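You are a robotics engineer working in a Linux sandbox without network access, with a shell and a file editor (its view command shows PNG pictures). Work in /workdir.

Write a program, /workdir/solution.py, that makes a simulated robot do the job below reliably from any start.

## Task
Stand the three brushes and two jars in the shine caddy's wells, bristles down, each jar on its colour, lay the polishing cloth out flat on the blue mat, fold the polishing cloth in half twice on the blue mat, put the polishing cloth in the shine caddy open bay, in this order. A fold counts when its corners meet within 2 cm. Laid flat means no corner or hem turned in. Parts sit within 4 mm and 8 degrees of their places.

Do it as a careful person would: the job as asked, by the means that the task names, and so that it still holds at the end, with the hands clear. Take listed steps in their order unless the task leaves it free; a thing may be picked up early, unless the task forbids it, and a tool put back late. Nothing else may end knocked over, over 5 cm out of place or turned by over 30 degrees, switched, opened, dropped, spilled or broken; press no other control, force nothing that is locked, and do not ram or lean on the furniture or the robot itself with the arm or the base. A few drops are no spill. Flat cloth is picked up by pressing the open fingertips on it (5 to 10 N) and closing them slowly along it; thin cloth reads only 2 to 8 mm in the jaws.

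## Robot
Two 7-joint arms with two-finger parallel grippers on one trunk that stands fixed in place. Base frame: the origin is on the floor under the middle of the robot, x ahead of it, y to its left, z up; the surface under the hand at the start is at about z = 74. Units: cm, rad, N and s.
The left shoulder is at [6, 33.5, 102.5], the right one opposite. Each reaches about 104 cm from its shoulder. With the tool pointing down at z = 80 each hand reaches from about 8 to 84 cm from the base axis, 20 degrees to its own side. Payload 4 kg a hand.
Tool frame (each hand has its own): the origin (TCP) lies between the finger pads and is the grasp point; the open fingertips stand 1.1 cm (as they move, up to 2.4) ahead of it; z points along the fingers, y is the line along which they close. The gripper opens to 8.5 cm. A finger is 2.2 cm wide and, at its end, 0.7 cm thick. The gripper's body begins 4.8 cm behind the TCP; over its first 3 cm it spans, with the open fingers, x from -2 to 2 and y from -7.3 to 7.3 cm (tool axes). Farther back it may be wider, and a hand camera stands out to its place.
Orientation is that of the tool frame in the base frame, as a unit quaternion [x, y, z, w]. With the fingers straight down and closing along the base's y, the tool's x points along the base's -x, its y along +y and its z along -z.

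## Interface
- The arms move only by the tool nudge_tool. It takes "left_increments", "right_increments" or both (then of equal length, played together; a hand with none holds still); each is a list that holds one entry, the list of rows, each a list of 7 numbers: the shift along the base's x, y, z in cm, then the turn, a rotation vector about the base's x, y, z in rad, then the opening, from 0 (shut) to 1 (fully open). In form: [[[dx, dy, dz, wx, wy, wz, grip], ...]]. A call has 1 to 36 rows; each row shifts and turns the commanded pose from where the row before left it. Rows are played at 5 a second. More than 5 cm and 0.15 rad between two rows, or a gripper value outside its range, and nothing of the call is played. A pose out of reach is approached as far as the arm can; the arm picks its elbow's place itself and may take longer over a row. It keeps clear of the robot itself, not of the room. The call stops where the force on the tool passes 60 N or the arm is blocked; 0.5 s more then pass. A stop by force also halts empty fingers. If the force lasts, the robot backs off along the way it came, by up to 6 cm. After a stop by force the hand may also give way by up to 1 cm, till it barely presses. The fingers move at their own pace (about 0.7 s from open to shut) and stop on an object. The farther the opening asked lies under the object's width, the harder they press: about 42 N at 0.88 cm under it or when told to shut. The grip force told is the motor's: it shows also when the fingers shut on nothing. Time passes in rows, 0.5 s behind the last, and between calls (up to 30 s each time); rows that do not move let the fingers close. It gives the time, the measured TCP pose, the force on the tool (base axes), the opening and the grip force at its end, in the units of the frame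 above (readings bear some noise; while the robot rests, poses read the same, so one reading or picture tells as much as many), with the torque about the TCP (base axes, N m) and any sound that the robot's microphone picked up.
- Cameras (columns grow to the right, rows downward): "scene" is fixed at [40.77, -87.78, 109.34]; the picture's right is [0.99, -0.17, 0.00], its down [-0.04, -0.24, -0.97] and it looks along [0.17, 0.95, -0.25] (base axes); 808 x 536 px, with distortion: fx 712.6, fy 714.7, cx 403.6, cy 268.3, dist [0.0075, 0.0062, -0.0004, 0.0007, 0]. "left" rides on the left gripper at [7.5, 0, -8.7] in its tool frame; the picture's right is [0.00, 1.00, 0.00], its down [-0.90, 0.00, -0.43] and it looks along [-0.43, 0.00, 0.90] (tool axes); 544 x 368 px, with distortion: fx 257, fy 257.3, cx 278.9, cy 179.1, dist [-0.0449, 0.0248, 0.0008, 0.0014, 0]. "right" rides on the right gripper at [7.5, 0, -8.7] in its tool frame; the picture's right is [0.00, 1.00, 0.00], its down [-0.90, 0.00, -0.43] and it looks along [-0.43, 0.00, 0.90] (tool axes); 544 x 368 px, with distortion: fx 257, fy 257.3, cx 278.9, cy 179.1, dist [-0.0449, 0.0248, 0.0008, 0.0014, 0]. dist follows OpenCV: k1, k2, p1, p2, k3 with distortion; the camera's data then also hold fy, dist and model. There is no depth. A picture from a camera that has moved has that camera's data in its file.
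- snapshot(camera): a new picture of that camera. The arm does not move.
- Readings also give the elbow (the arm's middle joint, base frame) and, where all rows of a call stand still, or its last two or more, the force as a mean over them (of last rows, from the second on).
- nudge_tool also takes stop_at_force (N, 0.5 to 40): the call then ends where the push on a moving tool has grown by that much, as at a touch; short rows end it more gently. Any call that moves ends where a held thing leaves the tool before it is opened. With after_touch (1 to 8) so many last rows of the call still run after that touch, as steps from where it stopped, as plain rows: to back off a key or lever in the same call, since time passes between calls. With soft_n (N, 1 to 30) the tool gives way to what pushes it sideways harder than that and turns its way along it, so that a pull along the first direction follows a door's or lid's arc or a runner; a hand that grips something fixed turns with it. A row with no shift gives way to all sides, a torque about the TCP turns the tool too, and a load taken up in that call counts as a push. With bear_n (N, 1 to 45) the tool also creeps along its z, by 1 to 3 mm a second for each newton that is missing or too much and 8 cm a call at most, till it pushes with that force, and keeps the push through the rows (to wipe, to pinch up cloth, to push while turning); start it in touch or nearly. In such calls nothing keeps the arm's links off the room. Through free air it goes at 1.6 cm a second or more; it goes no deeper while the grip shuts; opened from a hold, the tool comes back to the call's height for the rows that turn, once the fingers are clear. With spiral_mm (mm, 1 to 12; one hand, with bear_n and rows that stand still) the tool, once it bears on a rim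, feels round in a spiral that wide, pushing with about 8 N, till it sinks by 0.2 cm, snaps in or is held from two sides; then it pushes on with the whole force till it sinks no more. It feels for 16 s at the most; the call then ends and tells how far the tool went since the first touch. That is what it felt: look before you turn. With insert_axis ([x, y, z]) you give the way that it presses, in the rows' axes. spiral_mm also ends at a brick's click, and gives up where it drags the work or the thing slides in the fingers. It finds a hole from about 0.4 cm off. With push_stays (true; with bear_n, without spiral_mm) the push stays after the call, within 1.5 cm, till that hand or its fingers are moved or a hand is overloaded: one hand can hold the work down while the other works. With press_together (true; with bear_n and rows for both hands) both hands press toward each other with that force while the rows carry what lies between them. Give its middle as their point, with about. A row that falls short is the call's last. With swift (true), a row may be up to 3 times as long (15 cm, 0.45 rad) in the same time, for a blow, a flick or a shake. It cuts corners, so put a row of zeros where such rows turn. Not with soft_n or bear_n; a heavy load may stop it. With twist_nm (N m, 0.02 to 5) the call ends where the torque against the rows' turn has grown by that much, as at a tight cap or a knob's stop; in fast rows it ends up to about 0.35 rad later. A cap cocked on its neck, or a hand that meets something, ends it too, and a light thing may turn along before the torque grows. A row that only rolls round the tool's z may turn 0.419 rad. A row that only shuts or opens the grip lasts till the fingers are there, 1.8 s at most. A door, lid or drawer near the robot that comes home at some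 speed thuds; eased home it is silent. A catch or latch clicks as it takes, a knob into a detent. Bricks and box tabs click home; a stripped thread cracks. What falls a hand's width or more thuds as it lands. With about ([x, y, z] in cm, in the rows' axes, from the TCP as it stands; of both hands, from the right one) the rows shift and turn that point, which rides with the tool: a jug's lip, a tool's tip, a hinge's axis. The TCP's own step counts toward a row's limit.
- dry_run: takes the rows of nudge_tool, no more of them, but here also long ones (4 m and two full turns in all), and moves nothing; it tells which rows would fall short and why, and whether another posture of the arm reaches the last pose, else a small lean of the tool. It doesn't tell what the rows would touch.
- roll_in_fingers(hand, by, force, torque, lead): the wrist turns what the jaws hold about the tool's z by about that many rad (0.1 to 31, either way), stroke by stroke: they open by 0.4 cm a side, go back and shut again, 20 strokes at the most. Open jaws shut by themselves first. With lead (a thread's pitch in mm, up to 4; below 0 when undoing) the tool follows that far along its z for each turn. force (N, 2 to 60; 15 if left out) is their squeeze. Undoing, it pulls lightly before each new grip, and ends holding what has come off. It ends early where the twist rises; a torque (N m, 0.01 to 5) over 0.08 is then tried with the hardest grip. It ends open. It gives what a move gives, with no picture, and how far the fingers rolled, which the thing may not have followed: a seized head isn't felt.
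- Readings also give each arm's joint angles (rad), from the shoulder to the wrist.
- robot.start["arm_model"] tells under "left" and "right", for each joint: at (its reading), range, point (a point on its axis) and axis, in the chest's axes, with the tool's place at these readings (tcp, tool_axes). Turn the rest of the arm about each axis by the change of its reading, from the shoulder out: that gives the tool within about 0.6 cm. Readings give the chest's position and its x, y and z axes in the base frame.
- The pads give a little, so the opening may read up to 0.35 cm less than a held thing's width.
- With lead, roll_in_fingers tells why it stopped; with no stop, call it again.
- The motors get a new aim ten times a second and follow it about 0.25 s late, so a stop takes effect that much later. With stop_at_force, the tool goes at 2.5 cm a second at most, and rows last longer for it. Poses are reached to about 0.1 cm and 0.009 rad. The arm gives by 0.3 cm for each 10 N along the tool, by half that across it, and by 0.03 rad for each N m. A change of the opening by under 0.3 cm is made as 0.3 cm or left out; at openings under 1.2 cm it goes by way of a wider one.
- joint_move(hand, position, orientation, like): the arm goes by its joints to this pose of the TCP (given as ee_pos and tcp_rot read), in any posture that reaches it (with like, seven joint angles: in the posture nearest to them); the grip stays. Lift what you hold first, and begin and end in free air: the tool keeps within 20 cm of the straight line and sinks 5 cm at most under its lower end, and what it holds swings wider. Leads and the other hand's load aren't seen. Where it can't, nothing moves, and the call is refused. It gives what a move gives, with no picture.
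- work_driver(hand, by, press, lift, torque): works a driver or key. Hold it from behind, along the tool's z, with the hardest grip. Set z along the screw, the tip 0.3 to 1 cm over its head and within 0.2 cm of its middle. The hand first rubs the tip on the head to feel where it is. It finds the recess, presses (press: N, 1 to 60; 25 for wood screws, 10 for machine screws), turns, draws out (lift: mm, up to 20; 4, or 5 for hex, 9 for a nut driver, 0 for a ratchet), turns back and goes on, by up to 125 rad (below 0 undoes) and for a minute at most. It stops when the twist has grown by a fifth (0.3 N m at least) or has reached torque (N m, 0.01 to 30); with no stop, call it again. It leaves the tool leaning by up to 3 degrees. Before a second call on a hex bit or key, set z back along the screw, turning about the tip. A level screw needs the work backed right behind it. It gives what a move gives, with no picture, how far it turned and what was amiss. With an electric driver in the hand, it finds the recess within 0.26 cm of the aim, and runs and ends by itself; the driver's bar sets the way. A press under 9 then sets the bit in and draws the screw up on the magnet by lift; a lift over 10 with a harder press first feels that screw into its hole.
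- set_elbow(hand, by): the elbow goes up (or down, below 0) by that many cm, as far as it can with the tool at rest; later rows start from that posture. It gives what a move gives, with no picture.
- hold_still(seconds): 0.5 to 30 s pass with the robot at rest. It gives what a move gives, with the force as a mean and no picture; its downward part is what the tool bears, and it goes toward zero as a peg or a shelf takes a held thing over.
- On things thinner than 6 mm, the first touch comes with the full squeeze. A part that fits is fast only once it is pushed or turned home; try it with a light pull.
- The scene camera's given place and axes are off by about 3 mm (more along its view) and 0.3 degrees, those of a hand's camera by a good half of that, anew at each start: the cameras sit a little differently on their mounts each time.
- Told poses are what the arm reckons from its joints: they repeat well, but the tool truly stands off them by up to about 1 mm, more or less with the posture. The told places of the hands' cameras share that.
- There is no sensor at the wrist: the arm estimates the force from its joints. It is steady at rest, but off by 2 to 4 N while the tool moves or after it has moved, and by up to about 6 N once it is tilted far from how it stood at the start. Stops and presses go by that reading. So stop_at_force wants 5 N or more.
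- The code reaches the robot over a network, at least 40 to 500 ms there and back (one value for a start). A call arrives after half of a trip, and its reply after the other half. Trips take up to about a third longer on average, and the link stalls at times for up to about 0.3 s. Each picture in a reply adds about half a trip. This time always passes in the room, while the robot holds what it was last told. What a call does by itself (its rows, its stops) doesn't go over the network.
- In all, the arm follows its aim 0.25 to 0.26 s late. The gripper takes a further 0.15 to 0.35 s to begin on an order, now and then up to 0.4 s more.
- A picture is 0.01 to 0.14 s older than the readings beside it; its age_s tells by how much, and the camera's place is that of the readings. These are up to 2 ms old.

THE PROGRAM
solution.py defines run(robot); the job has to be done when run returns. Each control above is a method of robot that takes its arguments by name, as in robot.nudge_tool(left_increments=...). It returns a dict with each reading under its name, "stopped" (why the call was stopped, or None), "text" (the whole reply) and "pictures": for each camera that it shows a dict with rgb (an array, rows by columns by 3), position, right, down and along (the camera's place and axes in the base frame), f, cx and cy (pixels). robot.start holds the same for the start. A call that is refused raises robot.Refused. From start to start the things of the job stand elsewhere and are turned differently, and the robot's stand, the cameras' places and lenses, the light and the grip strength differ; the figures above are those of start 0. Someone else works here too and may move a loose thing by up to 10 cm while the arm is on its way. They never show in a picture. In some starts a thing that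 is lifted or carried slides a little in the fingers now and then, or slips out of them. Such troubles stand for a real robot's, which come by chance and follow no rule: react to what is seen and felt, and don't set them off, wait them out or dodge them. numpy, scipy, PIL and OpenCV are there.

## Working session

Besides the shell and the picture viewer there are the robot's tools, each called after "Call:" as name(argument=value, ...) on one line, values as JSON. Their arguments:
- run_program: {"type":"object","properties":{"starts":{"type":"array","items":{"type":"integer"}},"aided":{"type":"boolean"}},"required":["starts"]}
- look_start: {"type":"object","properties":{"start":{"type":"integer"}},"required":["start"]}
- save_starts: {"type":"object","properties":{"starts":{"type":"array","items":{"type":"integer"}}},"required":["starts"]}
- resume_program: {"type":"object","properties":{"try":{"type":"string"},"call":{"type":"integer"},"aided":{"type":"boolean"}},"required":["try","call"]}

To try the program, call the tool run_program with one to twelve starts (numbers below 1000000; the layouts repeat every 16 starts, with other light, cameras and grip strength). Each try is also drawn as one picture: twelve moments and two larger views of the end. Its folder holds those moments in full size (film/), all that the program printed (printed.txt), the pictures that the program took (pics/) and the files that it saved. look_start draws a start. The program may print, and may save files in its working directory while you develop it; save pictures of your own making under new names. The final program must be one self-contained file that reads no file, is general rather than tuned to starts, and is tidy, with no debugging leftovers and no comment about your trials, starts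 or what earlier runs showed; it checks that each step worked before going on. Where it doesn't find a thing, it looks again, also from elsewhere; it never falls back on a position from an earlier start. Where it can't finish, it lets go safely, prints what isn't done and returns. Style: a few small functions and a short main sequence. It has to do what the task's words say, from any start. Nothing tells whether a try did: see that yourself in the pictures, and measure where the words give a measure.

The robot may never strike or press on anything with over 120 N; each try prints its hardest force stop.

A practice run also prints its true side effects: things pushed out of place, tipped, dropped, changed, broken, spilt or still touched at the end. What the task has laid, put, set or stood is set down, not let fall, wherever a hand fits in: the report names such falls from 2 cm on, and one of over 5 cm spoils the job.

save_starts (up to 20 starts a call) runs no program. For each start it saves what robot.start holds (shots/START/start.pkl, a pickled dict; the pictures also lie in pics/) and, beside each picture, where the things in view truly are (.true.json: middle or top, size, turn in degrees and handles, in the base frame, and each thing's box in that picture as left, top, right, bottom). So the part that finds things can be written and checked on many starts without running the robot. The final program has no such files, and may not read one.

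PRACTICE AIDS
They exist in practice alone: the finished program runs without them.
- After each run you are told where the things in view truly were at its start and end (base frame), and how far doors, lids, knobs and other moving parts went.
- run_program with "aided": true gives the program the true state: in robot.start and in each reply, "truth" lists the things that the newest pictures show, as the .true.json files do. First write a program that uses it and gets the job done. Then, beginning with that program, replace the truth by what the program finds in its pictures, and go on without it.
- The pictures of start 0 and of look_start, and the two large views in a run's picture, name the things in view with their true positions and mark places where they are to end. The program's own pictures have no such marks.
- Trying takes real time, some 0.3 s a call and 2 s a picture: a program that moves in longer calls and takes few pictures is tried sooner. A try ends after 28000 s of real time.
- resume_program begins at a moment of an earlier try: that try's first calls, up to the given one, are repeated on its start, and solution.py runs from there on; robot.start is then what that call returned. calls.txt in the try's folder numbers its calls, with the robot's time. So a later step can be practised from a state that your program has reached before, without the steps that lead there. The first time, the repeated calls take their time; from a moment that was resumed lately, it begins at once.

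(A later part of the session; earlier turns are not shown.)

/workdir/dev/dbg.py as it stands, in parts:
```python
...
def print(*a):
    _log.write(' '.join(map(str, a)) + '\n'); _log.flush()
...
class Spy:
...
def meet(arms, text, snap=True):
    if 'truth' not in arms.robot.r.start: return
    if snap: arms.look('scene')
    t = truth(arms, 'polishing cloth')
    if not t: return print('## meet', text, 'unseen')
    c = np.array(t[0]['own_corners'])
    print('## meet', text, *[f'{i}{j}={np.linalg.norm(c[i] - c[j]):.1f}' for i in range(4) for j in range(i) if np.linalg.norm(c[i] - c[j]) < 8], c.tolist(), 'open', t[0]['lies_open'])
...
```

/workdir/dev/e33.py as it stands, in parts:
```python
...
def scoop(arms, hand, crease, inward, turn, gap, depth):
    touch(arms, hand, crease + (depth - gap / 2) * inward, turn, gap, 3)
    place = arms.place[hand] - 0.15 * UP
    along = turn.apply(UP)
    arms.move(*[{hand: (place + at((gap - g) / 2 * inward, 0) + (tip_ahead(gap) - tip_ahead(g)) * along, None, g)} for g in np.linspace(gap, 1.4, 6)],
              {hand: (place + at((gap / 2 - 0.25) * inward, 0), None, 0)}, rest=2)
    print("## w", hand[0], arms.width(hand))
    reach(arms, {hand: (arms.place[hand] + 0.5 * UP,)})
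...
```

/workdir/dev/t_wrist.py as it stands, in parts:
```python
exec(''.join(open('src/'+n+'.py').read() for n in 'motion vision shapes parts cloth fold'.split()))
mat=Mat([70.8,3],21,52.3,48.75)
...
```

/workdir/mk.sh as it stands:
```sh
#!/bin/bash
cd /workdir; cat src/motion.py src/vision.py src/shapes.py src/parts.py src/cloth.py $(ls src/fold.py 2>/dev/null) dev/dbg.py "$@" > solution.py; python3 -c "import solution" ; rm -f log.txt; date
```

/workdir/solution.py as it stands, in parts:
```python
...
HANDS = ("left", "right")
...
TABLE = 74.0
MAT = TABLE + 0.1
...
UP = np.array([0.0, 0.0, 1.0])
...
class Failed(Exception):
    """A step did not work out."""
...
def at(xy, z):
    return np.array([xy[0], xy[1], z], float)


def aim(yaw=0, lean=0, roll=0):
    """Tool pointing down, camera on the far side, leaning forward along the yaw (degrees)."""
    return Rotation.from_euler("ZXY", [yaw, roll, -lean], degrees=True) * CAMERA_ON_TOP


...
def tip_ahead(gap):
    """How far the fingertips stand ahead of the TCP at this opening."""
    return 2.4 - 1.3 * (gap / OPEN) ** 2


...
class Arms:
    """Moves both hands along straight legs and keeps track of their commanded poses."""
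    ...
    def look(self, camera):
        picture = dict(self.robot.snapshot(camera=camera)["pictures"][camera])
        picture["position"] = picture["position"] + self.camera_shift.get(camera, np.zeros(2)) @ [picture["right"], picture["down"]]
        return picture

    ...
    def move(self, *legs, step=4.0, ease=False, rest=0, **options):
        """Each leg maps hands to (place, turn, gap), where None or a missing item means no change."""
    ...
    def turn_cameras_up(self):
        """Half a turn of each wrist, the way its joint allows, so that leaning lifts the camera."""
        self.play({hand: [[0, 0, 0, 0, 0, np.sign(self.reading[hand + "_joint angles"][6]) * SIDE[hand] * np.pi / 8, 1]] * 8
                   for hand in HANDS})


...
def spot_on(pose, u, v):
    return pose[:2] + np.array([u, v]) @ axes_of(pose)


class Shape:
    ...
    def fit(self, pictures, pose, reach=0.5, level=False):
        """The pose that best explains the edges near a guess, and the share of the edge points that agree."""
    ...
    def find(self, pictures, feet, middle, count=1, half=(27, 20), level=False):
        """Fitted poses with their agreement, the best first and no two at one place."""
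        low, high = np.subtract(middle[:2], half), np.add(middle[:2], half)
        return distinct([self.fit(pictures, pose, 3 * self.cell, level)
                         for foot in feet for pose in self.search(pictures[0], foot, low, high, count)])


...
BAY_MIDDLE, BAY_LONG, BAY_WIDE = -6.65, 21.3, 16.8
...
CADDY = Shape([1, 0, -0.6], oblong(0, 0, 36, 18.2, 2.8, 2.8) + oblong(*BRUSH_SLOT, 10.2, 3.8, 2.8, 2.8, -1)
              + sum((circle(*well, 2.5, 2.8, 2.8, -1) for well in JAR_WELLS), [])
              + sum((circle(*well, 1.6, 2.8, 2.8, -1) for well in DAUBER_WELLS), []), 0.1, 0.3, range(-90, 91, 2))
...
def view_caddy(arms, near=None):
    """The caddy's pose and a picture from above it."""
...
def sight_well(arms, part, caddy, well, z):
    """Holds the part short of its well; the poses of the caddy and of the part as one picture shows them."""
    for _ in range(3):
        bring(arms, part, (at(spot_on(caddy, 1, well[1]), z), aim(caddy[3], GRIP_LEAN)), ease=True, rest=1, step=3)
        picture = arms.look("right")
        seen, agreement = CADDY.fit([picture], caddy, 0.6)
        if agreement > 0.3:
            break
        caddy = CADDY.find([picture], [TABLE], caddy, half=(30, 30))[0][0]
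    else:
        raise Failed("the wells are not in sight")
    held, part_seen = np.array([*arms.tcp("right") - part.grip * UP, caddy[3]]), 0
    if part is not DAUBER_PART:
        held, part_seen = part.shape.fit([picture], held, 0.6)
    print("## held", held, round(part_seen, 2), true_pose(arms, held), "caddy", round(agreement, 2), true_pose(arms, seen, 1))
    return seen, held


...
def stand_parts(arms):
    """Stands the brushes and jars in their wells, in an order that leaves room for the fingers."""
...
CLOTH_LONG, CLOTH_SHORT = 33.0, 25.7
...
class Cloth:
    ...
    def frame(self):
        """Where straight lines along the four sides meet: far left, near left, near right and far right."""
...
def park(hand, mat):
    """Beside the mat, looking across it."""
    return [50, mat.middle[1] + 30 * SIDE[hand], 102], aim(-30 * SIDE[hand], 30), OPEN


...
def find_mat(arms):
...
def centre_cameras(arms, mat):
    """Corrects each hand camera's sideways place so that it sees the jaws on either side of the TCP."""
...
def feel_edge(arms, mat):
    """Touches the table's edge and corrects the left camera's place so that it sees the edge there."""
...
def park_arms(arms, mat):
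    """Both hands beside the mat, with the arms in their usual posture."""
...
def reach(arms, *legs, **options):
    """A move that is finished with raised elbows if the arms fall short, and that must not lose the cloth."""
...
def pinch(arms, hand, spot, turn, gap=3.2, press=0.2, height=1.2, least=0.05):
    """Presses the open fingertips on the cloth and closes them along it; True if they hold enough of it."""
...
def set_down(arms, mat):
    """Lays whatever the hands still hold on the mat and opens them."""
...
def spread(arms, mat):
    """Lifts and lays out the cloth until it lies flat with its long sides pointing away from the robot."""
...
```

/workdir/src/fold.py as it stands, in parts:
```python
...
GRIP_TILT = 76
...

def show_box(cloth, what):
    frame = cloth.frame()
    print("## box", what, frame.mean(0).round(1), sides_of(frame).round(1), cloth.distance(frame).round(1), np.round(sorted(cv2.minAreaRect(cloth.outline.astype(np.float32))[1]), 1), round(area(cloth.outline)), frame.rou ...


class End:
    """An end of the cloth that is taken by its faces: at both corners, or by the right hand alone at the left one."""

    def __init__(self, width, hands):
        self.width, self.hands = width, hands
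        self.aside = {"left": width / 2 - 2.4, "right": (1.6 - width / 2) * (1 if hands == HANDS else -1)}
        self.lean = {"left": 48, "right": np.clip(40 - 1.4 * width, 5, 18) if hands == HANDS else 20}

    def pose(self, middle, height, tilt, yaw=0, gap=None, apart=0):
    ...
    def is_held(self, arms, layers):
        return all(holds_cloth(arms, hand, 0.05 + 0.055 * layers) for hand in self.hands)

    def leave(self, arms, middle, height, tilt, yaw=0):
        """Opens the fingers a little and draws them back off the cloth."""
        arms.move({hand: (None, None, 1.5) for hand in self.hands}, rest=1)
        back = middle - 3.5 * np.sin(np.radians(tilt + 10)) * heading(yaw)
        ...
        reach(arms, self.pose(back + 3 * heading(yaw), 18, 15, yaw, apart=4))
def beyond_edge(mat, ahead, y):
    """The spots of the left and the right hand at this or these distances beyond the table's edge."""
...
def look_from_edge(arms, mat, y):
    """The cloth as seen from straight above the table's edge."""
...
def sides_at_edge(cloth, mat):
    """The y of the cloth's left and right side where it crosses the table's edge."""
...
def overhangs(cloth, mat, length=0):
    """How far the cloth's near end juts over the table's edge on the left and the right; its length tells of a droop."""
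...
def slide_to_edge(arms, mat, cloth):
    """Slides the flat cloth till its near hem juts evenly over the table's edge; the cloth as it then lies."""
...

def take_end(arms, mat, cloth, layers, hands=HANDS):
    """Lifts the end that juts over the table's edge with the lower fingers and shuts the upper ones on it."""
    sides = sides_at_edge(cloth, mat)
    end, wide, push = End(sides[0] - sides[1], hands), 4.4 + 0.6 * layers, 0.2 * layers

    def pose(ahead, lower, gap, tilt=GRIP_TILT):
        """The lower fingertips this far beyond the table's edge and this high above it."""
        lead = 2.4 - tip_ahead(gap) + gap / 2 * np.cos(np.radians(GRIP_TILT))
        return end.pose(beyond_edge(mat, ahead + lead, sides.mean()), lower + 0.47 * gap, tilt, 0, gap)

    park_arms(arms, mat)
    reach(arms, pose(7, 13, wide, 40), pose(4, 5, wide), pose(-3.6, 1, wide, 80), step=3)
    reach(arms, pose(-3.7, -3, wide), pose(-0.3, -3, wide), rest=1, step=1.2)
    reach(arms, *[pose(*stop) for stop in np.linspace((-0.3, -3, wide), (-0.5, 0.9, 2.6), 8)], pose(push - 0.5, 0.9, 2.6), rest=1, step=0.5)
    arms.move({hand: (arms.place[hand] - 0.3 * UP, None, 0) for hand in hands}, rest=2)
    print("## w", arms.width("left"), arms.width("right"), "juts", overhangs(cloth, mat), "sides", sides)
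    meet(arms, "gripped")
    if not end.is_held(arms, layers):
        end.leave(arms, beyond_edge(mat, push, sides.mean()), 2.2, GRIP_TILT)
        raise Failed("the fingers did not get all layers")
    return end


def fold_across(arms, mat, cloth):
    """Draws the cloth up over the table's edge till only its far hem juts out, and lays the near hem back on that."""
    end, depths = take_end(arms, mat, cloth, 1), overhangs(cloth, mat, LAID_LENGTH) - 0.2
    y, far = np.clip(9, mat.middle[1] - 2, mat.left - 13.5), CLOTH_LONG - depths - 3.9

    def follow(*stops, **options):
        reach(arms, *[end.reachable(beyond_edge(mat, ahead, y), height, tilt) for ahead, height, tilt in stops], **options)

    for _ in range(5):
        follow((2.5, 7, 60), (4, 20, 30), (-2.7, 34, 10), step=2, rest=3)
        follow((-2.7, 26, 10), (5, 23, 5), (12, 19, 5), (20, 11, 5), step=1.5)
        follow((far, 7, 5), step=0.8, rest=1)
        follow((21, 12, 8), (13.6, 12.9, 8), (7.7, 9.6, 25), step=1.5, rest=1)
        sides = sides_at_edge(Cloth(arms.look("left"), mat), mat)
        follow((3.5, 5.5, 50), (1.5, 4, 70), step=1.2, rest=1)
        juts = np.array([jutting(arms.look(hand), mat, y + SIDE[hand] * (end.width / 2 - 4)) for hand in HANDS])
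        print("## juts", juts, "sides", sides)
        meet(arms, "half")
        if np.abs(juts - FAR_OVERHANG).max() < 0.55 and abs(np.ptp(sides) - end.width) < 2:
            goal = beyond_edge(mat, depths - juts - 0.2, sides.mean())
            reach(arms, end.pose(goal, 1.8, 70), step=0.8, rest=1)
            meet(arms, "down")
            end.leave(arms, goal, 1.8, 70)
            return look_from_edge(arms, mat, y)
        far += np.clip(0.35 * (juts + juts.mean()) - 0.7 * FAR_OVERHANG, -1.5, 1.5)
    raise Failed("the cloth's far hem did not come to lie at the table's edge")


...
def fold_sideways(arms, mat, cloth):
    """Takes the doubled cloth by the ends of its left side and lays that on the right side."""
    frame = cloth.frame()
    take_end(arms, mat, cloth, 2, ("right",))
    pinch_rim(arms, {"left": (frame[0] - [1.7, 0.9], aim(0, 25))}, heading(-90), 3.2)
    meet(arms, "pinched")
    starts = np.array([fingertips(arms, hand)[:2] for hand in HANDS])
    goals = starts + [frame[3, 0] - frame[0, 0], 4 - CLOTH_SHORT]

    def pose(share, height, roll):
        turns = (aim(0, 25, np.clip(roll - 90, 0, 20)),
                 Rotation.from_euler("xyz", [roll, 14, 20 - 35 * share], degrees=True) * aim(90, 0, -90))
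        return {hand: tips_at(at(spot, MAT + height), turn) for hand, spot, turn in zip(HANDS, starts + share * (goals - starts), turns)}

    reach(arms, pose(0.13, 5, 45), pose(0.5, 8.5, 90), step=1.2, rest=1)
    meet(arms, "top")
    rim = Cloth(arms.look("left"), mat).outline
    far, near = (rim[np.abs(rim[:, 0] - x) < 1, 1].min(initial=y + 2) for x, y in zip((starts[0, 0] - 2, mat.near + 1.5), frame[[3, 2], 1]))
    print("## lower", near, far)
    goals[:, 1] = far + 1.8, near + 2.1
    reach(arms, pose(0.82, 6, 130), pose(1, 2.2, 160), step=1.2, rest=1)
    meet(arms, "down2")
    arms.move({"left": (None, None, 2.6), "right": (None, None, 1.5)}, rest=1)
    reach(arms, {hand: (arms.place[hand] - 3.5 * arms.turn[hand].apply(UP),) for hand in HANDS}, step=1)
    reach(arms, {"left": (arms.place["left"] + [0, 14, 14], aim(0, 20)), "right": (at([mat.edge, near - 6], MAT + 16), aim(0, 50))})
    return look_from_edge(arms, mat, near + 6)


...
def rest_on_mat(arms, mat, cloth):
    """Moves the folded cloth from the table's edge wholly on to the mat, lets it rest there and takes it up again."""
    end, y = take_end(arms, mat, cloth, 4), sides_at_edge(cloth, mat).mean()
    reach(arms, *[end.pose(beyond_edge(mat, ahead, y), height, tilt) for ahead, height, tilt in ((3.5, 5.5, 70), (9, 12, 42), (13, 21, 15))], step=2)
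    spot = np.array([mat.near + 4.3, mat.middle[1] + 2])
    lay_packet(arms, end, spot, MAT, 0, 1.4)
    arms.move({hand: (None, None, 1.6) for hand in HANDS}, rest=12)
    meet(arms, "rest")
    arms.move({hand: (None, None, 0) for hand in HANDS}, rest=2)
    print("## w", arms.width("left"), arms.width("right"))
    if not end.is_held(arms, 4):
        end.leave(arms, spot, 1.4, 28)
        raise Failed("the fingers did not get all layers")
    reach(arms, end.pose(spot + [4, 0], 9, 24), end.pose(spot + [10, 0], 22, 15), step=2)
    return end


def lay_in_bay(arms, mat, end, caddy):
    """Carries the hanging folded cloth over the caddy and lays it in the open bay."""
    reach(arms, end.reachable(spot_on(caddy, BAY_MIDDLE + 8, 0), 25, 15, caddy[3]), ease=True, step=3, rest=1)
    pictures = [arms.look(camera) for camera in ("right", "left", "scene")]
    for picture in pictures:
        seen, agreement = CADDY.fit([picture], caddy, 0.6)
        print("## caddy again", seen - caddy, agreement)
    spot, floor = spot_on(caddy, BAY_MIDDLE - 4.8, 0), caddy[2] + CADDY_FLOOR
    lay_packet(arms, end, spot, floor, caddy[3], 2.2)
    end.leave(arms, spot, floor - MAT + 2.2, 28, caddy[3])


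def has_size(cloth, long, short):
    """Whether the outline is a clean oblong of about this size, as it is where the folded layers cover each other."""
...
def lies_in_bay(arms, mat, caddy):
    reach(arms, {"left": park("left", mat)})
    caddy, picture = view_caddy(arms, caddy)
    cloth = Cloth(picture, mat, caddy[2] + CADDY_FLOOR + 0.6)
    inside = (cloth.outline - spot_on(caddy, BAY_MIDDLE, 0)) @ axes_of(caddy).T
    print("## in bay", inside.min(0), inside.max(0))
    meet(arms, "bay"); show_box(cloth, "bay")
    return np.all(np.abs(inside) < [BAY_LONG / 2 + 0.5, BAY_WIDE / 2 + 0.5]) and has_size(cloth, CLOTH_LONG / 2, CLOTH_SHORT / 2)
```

View /workdir/v/a.png

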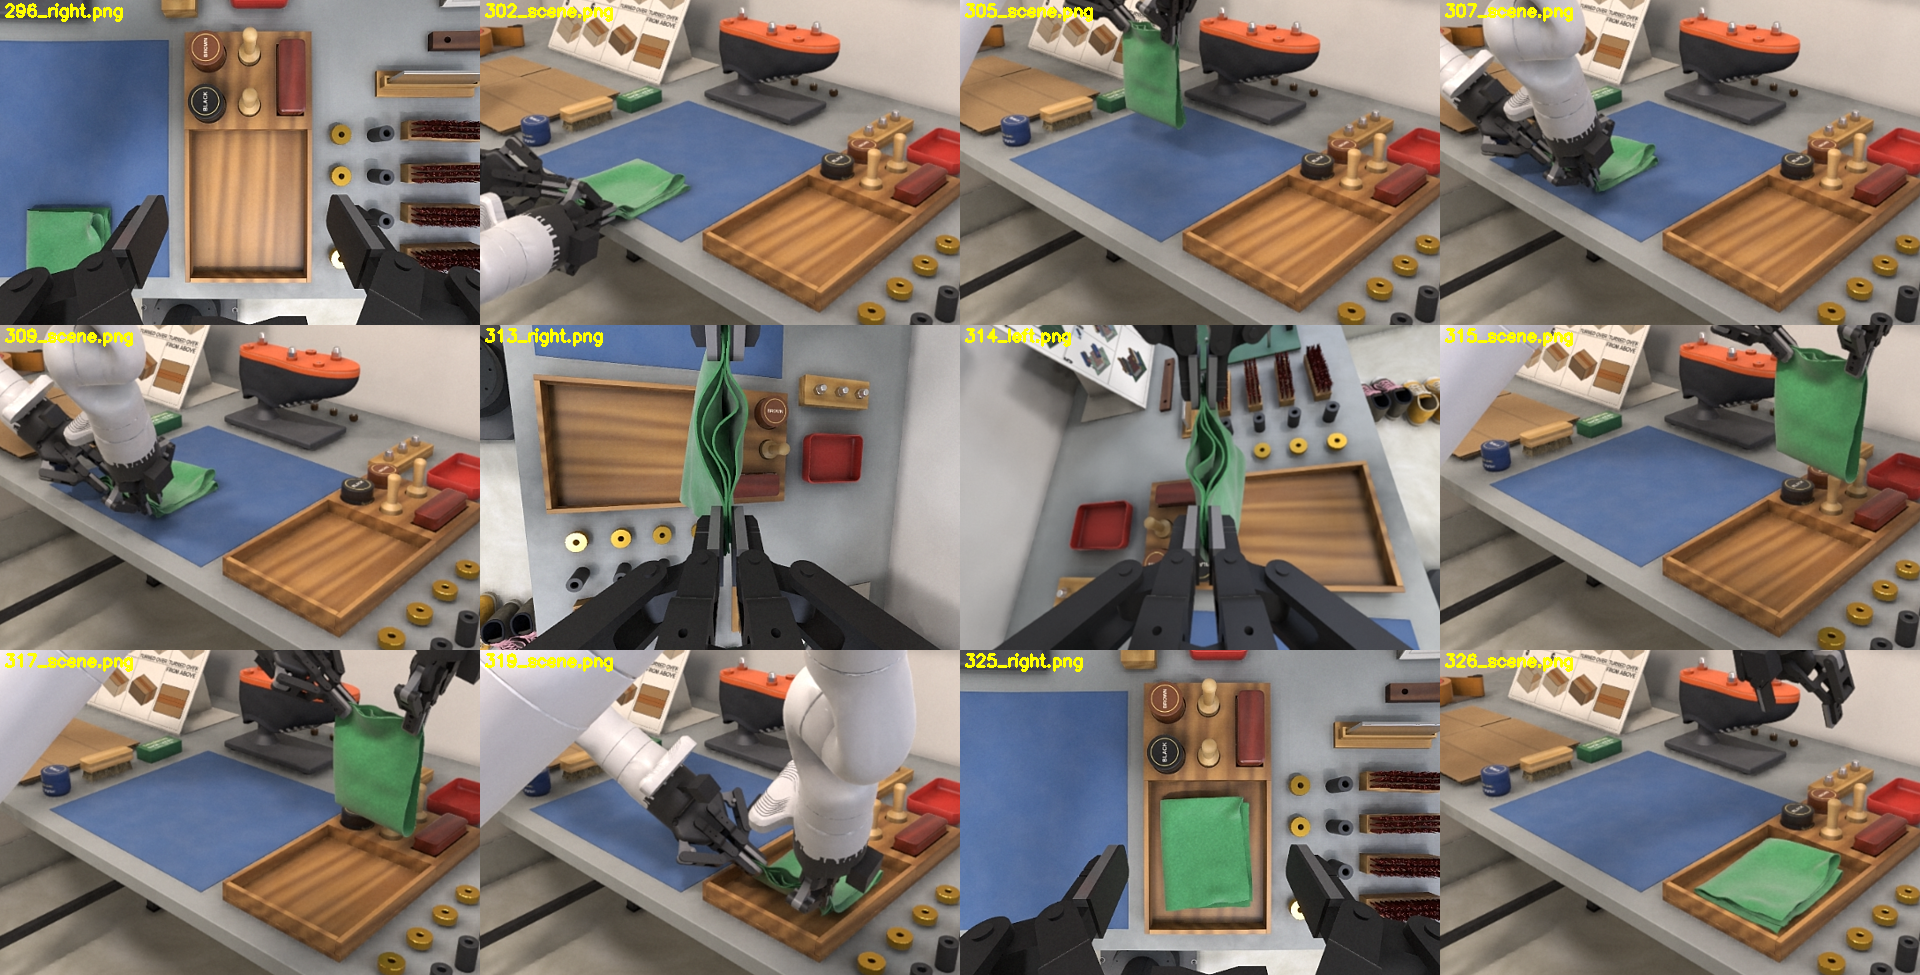

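```bash
cd /workdir; python3 - <<'E'
def sub(s, old, new):
    assert s.count(old) == 1, (s.count(old), old)
    return s.replace(old, new)
f=open('src/fold.py').read()
a=f.index('def show_box'); b=f.index('class End')
box=f[a:b]; f=f[:a]+f[b:]
open('dev/dbg.py','a').write(box.rstrip()+'\n')
f=sub(f,'''    pictures = [arms.look(camera) for camera in ("right", "left", "scene")]
    for picture in pictures:
        seen, agreement = CADDY.fit([picture], caddy, 0.6)
        print("## caddy again", seen - caddy, agreement)
''','''    picture = arms.look("right")
    fits = [CADDY.fit([picture], caddy, 0.6), *CADDY.find([picture], [TABLE], caddy, half=(30, 30))]
    print("## caddy again", [(pose - caddy, agreement) for pose, agreement in fits])
    caddy = max([(caddy, 0.25), *fits], key=lambda fit: fit[1])[0]
''')
f=sub(f,'def lay_in_bay(arms, mat, end, caddy):','def lay_in_bay(arms, end, caddy):')
f=sub(f,'goals = starts + [frame[3, 0] - frame[0, 0], 4 - CLOTH_SHORT]','goals = starts + [frame[3, 0] - frame[0, 0] - 0.8, 4 - CLOTH_SHORT]')
f=sub(f,'goals[:, 1] = far + 1.8, near + 2.1','goals[:, 1] = far + 1.4, near + 1.6')
f=sub(f,'''    meet(arms, "bay"); show_box(cloth, "bay")
''','''    meet(arms, "bay")
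    show_box(cloth, "bay")
''')
a=f.index('def take_end'); b=f.index('def fold_across')
f=f[:a]+'''def scoop(arms, mat, end, y, layers):
    """Lifts the end that juts over the table's edge with the lower fingers and shuts the upper ones on it."""
    wide, push = 4.4 + 0.6 * layers, 0.2 * layers

    def pose(ahead, lower, gap, tilt=GRIP_TILT):
        """The lower fingertips this far beyond the table's edge and this high above it."""
        lead = 2.4 - tip_ahead(gap) + gap / 2 * np.cos(np.radians(GRIP_TILT))
        return end.pose(beyond_edge(mat, ahead + lead, y), lower + 0.47 * gap, tilt, 0, gap)

    park_arms(arms, mat)
    reach(arms, pose(7, 13, wide, 40), pose(4, 5, wide), pose(-3.6, 1, wide, 80), step=3)
    reach(arms, pose(-3.7, -3, wide), pose(-0.3, -3, wide), rest=1, step=1.2)
    reach(arms, *[pose(*stop) for stop in np.linspace((-0.3, -3, wide), (-0.5, 0.9, 2.6), 8)], pose(push - 0.5, 0.9, 2.6), rest=1, step=0.5)
    arms.move({hand: (arms.place[hand] - 0.3 * UP, None, 0) for hand in end.hands}, rest=2)


def take_end(arms, mat, cloth, layers, hands=HANDS):
    """Grips all layers of the end that juts over the table's edge; that end and the y of its middle."""
    for _ in range(3):
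        sides = sides_at_edge(cloth, mat)
        end, y = End(sides[0] - sides[1], hands), sides.mean()
        scoop(arms, mat, end, y, layers)
        print("## w", arms.width("left"), arms.width("right"), "juts", overhangs(cloth, mat), "sides", sides)
        meet(arms, "gripped")
        if end.is_held(arms, layers):
            return end, y
        end.leave(arms, beyond_edge(mat, 0.2 * layers, y), 2.2, GRIP_TILT)
        cloth = look_from_edge(arms, mat, y)
    raise Failed("the fingers did not get all layers")


'''+f[b:]
f=sub(f,'end, depths = take_end(arms, mat, cloth, 1), over','end, depths = take_end(arms, mat, cloth, 1)[0], over')
f=sub(f,'end, y = take_end(arms, mat, cloth, 4), sides_at_edge(cloth, mat).mean()','end, y = take_end(arms, mat, cloth, 4)')
f+='''

def fetch_from_bay(arms, mat, caddy):
    """Brings a cloth that has come undone in the bay back to the mat."""
    if pinch(arms, "right", spot_on(caddy, BAY_MIDDLE, 0), aim(caddy[3], 10), 5, height=5):
        reach(arms, {"right": (at(arms.place["right"], MAT + 34), aim(0, 35))})
    set_down(arms, mat)


def fold_twice(arms, mat, cloth):
    """Folds the flat cloth in half and in half again; the cloth as it then lies."""
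    cloth = slide_to_edge(arms, mat, cloth)
    for fold, width in ((fold_across, CLOTH_SHORT), (fold_sideways, CLOTH_SHORT / 2)):
        cloth = fold(arms, mat, cloth)
        print("## STEP", fold.__name__)
        meet(arms, "folded")
        show_box(cloth, "folded")
        if not has_size(cloth, CLOTH_LONG / 2, width):
            raise Failed("the cloth's corners do not meet")
    return cloth


def stow_cloth(arms, mat, caddy):
    """Lays the cloth flat, folds it and puts it in the bay; begins again with the laying where a step goes wrong."""
    for _ in range(3):
        cloth = spread(arms, mat)
        try:
            cloth = fold_twice(arms, mat, cloth)
            caddy = view_caddy(arms, caddy)[0]
            lay_in_bay(arms, rest_on_mat(arms, mat, cloth), caddy)
            if lies_in_bay(arms, mat, caddy):
                return
            fetch_from_bay(arms, mat, caddy)
        except Failed as trouble:
            print("## trouble", trouble)
            set_down(arms, mat)
    raise Failed("the cloth could not be folded and put in the bay")


# ---------------------------------------------------------------- the job

def get_ready(arms):
    """Finds the mat and checks the hand cameras against the jaws and the table's edge; the mat."""
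    arms.turn_cameras_up()
    arms.move({"right": ([50, -38, 102], aim(30, 30))})
    mat = find_mat(arms)
    centre_cameras(arms, mat)
    feel_edge(arms, mat)
    print("## mat", mat.middle, mat.left, mat.near, mat.edge, arms.camera_shift)
    reach(arms, {"left": park("left", mat)})
    return mat


def run(robot):
    arms, mat = Arms(robot), None
    left_to_do = ["stand the brushes and jars in their wells", "lay the cloth flat, fold it twice and put it in the bay"]
    try:
        mat = get_ready(arms)
        caddy = stand_parts(arms)
        print("## STEP parts done")
        left_to_do.pop(0)
        reach(arms, {"right": park("right", mat)})
        mat.middle[1] = find_mat(arms).middle[1]
        stow_cloth(arms, mat, caddy)
        print("## STEP done")
    except (Failed, robot.Refused) as trouble:
        print(f"Stopped: {trouble}. Not done: {'; '.join(left_to_do)}.")
        if mat:
            set_down(arms, mat)
'''
open('src/fold.py','w').write(f)
E
cat > dev/w2.py <<'E'

_run = run
def run(robot):
    spy = Spy(robot)
    _run(spy)
E
cat > final.py <<'E'
"""Builds the self-contained program without any debugging: python3 final.py"""
import re, ast
s=''.join(open('/workdir/src/'+n+'.py').read() for n in 'motion vision shapes parts cloth fold'.split())
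out=[]
for l in s.split('\n'):
    t=l.strip()
    if re.match(r'(if slack == 1: )?print\(f?"(##|   )',t) or re.match(r'(mark|meet|show_box)\(',t): continue
    out.append(l)
s='\n'.join(out)
tree=ast.parse(s)
for h in ast.walk(tree):
    if isinstance(h,ast.ExceptHandler) and h.name and not any(isinstance(n,ast.Name) and n.id==h.name for n in ast.walk(h)):
        out[h.lineno-1]=out[h.lineno-1].replace(' as '+h.name,'')
s='\n'.join(out)
ast.parse(s)
open('/workdir/solution.py','w').write(s)
print(len(out),'lines')
E
python3 final.py; grep -n -E 'print|mark\(|meet\(|true_pose|show_box' solution.py; python3 -m pyflakes solution.py 2>&1 | head; grep -n -B2 -A3 'except Failed' solution.py | head -40
```

```text
170:        print("## untwist", hand, self.reading[hand + "_joint angles"])
432:        print("## caddy", caddy, round(agreement, 2))
458:    print("##  ", part.name, [(pose.round(1).tolist(), round(agreement, 2)) for pose, agreement in found[:3]])
465:    print("## seated?", part.name, pose - place_of(caddy, well), round(agreement, 2))
473:        print("## short", arms.tcp("right") - place)
478:    print("## width", arms.width("right"))
487:    print("## close", pose, round(agreement, 2), true_pose(arms, pose))
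524:    print("## held", held, round(part_seen, 2), true_pose(arms, held), "caddy", round(agreement, 2), true_pose(arms, seen, 1))
537:    print("## lowered", arms.tcp("right") - goal, arms.force("right"))
540:        print("## spiral", arms.tcp("right") - goal, arms.force("right"))
544:def footprints(others):
551:        return min([8] + [np.linalg.norm(own - other) for own in footprints([(part, [*spot, 0, caddy[3]])]) for other in footprints(others)])
557:    print("## set", arms.tcp("right"), angles(arms.turn["right"]))
570:    return [pose for pose, agreement in found if agreement > 0.25 and apart(pose, footprints(others), 2.6)][:5]
611:    print("## stand up", part.name, pose, tilt, "yaw", yaw, "lean", lean, forward, true_pose(arms, pose))
635:        print("## fits", [(round(fit[0], 2), fit[1].round(1).tolist(), fit[2]) for fit in fits])
636:        fits = sorted((fit for fit in fits if fit[0] > fit[-1].sure_tipped and apart(fit[1], footprints(others), 2.6)), key=lambda fit: -fit[0])
655:            print("## trouble", trouble)
778:            print("mat", outline.min(0), outline.max(0))
797:        print("## jaws", edges)
806:    print("## felt", arms.tcp("left")[0] + 1.1, "seen", mat.edge, arms.force("left"))
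870:    print("   touch", round(arms.tcp(hand)[2] - place[2], 2))
878:    print("## w", hand[0], arms.width(hand))
908:        print("   tip", tip.round(1), inward.round(2), angles(turn).round())
983:    mark(arms, f"hanging {span:.1f}")
992:    mark(arms, f"hanging {span:.1f}")
1030:        mark(arms, f"trailed {length:.1f}")
1033:        mark(arms, f"diagonal {span:.1f}")
1048:    mark(arms, "laid diagonal")
1054:    mark(arms, "took corner")
1061:    mark(arms, f"edge {span:.1f}")
1072:    mark(arms, f"took near {held_span(arms):.1f}")
1081:    mark(arms, f"took side {held_span(arms):.1f}")
1095:    if slack == 1: print("## flat?", frame.mean(0).round(1), sides.round(1), cloth.distance(frame).round(1), dents.max().round(1), beyond.max().round(1), round(area(cloth.outline)))
1128:    print("## doubts", *np.round(list(doubts.values()), 1), stale)
1144:        print("## STEP pat"); lies_flat(cloth, mat)
1148:        mark(arms, "look")
1160:            mark(arms, "look")
1163:                print("## STEP flat")
1168:            print(f"## STEP {hem}")
1175:            print("## trouble", trouble)
1188:def show_box(cloth, what):
1190:    print("## box", what, frame.mean(0).round(1), sides_of(frame).round(1), cloth.distance(frame).round(1), np.round(sorted(cv2.minAreaRect(cloth.outline.astype(np.float32))[1]), 1), round(area(cloth.outline)), frame.round(1).tolist())
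1272:        print("## overhang", juts, (mat.edge - frame[1:3, 0]).round(2))
1298:    print("## w", arms.width("left"), arms.width("right"), "juts", overhangs(cloth, mat), "sides", sides)
1299:    meet(arms, "gripped")
1322:        print("## juts", juts, "sides", sides)
1323:        meet(arms, "half")
1327:            meet(arms, "down")
1341:    print("## w", [arms.width(hand) for hand in grips])
1350:    meet(arms, "pinched")
1360:    meet(arms, "top")
1363:    print("## lower", near, far)
1366:    meet(arms, "down2")
1378:    meet(arms, "hang")
1380:    meet(arms, "laid")
1390:    meet(arms, "rest")
1392:    print("## w", arms.width("left"), arms.width("right"))
1406:        print("## caddy again", seen - caddy, agreement)
1424:    print("## in bay", inside.min(0), inside.max(0))
1425:    meet(arms, "bay"); show_box(cloth, "bay")
1431:def print(*a):
1433:np.set_printoptions(precision=2, suppress=True, legacy='1.25')
1443:                print(f"[{s.n}] snap {kw['camera']}")
1446:                print(f"[{s.n}] t={L['time_s']}/{time.time()-s.t0:.0f}{' STOP' if L['stopped'] else ''}", *[f"{h[0]} p={L[h+'_ee_pos']} a={angles(Rotation.from_quat(L[h+'_tcp_rot'])).round().astype(int).tolist()} f={L[h+'_ft_force']} gap={L[h+'_finger_gap']} e={np.round(L[h+'_elbow']).astype(int).tolist()} q={np.round(L[h+'_joint angles'],1).tolist()}" for h in hs])
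1448:                if extra: print('   !!', extra)
1453:def mark(arms, text, snap=True):
1454:    if text != "look": return print("##", text)
1457:    if not t: return print('##', text)
1461:    print('##', text, near, c.tolist(), 'open', t[0]['lies_open'], 'top', t[0]['top_z'], 'edges', np.linalg.norm(c - np.roll(c, -1, 0), axis=1).round(1))
1466:def meet(arms, text, snap=True):
1470:    if not t: return print('## meet', text, 'unseen')
1472:    print('## meet', text, *[f'{i}{j}={np.linalg.norm(c[i] - c[j]):.1f}' for i in range(4) for j in range(i) if np.linalg.norm(c[i] - c[j]) < 8], c.tolist(), 'open', t[0]['lies_open'])
1473:def true_pose(arms, pose, caddy=0):
1480:    cloth = look_at_cloth(arms, mat); mark(arms, 'look'); print('## STEP', name); meet(arms, name, False); show_box(cloth, name)
1488:    mat = Mat(*s[:4]); print('## mat', mat.middle, mat.left, mat.near, mat.edge)
1496:    print('## ok', lies_in_bay(arms, mat, caddy))
python3.13: No module named pyflakes
652-        try:
653-            next_step(arms, caddy, picture, jobs, seated)
654:        except Failed as trouble:
655-            print("## trouble", trouble)
656-        release_part(arms)
657-        if len(seated) == len(jobs):
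--
1172-            else:
1173-                open_up(arms, mat, cloth, tried)
1174:        except Failed as trouble:
1175-            print("## trouble", trouble)
1176-            set_down(arms, mat)
1177-    raise Failed("the cloth could not be laid flat")Traceback (most recent call last):
  File "/workdir/final.py", line 10, in <module>
    tree=ast.parse(s)
    return compile(source, filename, mode, flags,
                   _feature_version=feature_version, optimize=optimize)
  File "<unknown>", line 642
    release_part(arms)
    ^^^^^^^^^^^^
IndentationError: expected an indented block after 'except' statement on line 641
```

```bash
cd /workdir && ls && wc -l src/*.py && cat final.py && cat mk.sh && cat dev/w2.py && cat dev/dbg.py
```

```text
crop.py
dev
final.py
lg.sh
mk.sh
mont.py
pics
pl.sh
r.sh
runs
shots
show.py
sl.sh
solution.py
src
start0
v
  513 src/cloth.py
  322 src/fold.py
  182 src/motion.py
  261 src/parts.py
  147 src/shapes.py
   74 src/vision.py
 1499 total
"""Builds the self-contained program without any debugging: python3 final.py"""
import re, ast
s=''.join(open('/workdir/src/'+n+'.py').read() for n in 'motion vision shapes parts cloth fold'.split())
out=[]
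for l in s.split('\n'):
    t=l.strip()
    if re.match(r'(if slack == 1: )?print\(f?"(##|   )',t) or re.match(r'(mark|meet|show_box)\(',t): continue
    out.append(l)
s='\n'.join(out)
tree=ast.parse(s)
for h in ast.walk(tree):
    if isinstance(h,ast.ExceptHandler) and h.name and not any(isinstance(n,ast.Name) and n.id==h.name for n in ast.walk(h)):
        out[h.lineno-1]=out[h.lineno-1].replace(' as '+h.name,'')
s='\n'.join(out)
ast.parse(s)
open('/workdir/solution.py','w').write(s)
print(len(out),'lines')
#!/bin/bash
cd /workdir; cat src/motion.py src/vision.py src/shapes.py src/parts.py src/cloth.py $(ls src/fold.py 2>/dev/null) dev/dbg.py "$@" > solution.py; python3 -c "import solution" ; rm -f log.txt; date

_run = run
def run(robot):
    spy = Spy(robot)
    _run(spy)

# ---- debugging
import time, pickle
_log = open('log.txt', 'w')
def print(*a):
    _log.write(' '.join(map(str, a)) + '\n'); _log.flush()
np.set_printoptions(precision=2, suppress=True, legacy='1.25')
class Spy:
    def __init__(s, robot):
        s.r = robot; s.n = 0; s.Refused = robot.Refused; s.start = robot.start; s.truth = robot.start.get('truth', []); s.t0 = time.time()
        if 'left_ee_pos' not in s.start: s.start = robot.hold_still(seconds=0.5)
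    def __getattr__(s, name):
        def call(**kw):
            L = getattr(s.r, name)(**kw); s.n += 1
            s.truth = L.get('truth', [])
            if name == 'snapshot':
                print(f"[{s.n}] snap {kw['camera']}")
            elif 'time_s' in L:
                hs = [h for h in ('left', 'right') if h + '_increments' in kw]
                print(f"[{s.n}] t={L['time_s']}/{time.time()-s.t0:.0f}{' STOP' if L['stopped'] else ''}", *[f"{h[0]} p={L[h+'_ee_pos']} a={angles(Rotation.from_quat(L[h+'_tcp_rot'])).round().astype(int).tolist()} f={L[h+'_ft_force']} gap={L[h+'_finger_gap']} e={np.round(L[h+'_elbow']).astype(int).tolist()} q={np.round(L[h+'_joint angles'],1).tolist()}" for h in hs])
                extra = [l[:120] for l in L['text'].split('\n') if not l.startswith(('time_s', 'left_', 'right_', 'chest', 'left joints', 'right joints')) and 'as much as was asked' not in l and 'stops so far' not in l]
                if extra: print('   !!', extra)
            return L
        return call
def truth(arms, name):
    return [t for t in arms.robot.truth if t['name'] == name]
def mark(arms, text, snap=True):
    if text != "look": return print("##", text)
    if snap and 'truth' in arms.robot.r.start: arms.look('scene')
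    t = truth(arms, 'polishing cloth')
    if not t: return print('##', text)
    c = np.array(t[0]['own_corners'])
    tips = {h: arms.tcp(h) + 1.6 * arms.turn[h].apply(UP) for h in HANDS if arms.gap[h] == 0}
    near = {h[0]: (int(np.argmin(np.linalg.norm(c - p, axis=1))), round(float(np.min(np.linalg.norm(c - p, axis=1))), 1)) for h, p in tips.items()}
    print('##', text, near, c.tolist(), 'open', t[0]['lies_open'], 'top', t[0]['top_z'], 'edges', np.linalg.norm(c - np.roll(c, -1, 0), axis=1).round(1))
def resume(robot):
    arms = Arms(Spy(robot))
    for h in HANDS: arms.gap[h] = 0 if arms.width(h) < 1 else min(OPEN, arms.width(h))
    return arms
def meet(arms, text, snap=True):
    if 'truth' not in arms.robot.r.start: return
    if snap: arms.look('scene')
    t = truth(arms, 'polishing cloth')
    if not t: return print('## meet', text, 'unseen')
    c = np.array(t[0]['own_corners'])
    print('## meet', text, *[f'{i}{j}={np.linalg.norm(c[i] - c[j]):.1f}' for i in range(4) for j in range(i) if np.linalg.norm(c[i] - c[j]) < 8], c.tolist(), 'open', t[0]['lies_open'])
def true_pose(arms, pose, caddy=0):
    names = ('shine caddy',) if caddy else ('black cream jar', 'brown cream jar', 'dauber brush', 'shine brush')
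    ts = [t for t in arms.robot.truth if t['name'] in names]
    if not ts: return ''
    t = min(ts, key=lambda t: np.linalg.norm(pose[:2] - t['centre'][:2]))
    return f"err {pose[:3] - [*t['centre'][:2], t['foot_top_z'][0]]} yaw {wrap(pose[3] - t['yaw'], 90):.1f} tilt {t['tilt']}"
def see(arms, mat, name):
    cloth = look_at_cloth(arms, mat); mark(arms, 'look'); print('## STEP', name); meet(arms, name, False); show_box(cloth, name)
    return cloth
SETUPS = {36: ([70.74, 13.2], 31.0, 53.0, 48.74, [0.28, 0.56], [-0.04, 0]), 43: ([70.95, 3], 20.8, 52.6, 48.75, [0, -0.05], [0.09, 0]),
          38: ([70.66, 3], 20.4, 52.8, 48.86, [0.03, 0.14], [-0.12, 0]), 42: ([70.66, 3.1], 20.8, 52.6, 48.76, [0.07, 0.14], [0.01, 0]),
          34: ([70.88, 3.3], 20.8, 52.8, 48.78, [0.04, 0.12], [0.12, 0])}
def setup(robot, n):
    arms = resume(robot); s = SETUPS[n]
    arms.camera_shift = {'left': np.array(s[4], float), 'right': np.array(s[5], float)}
    mat = Mat(*s[:4]); print('## mat', mat.middle, mat.left, mat.near, mat.edge)
    return arms, mat
def show_box(cloth, what):
    frame = cloth.frame()
    print("## box", what, frame.mean(0).round(1), sides_of(frame).round(1), cloth.distance(frame).round(1), np.round(sorted(cv2.minAreaRect(cloth.outline.astype(np.float32))[1]), 1), round(area(cloth.outline)), frame.round(1).tolist())
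```

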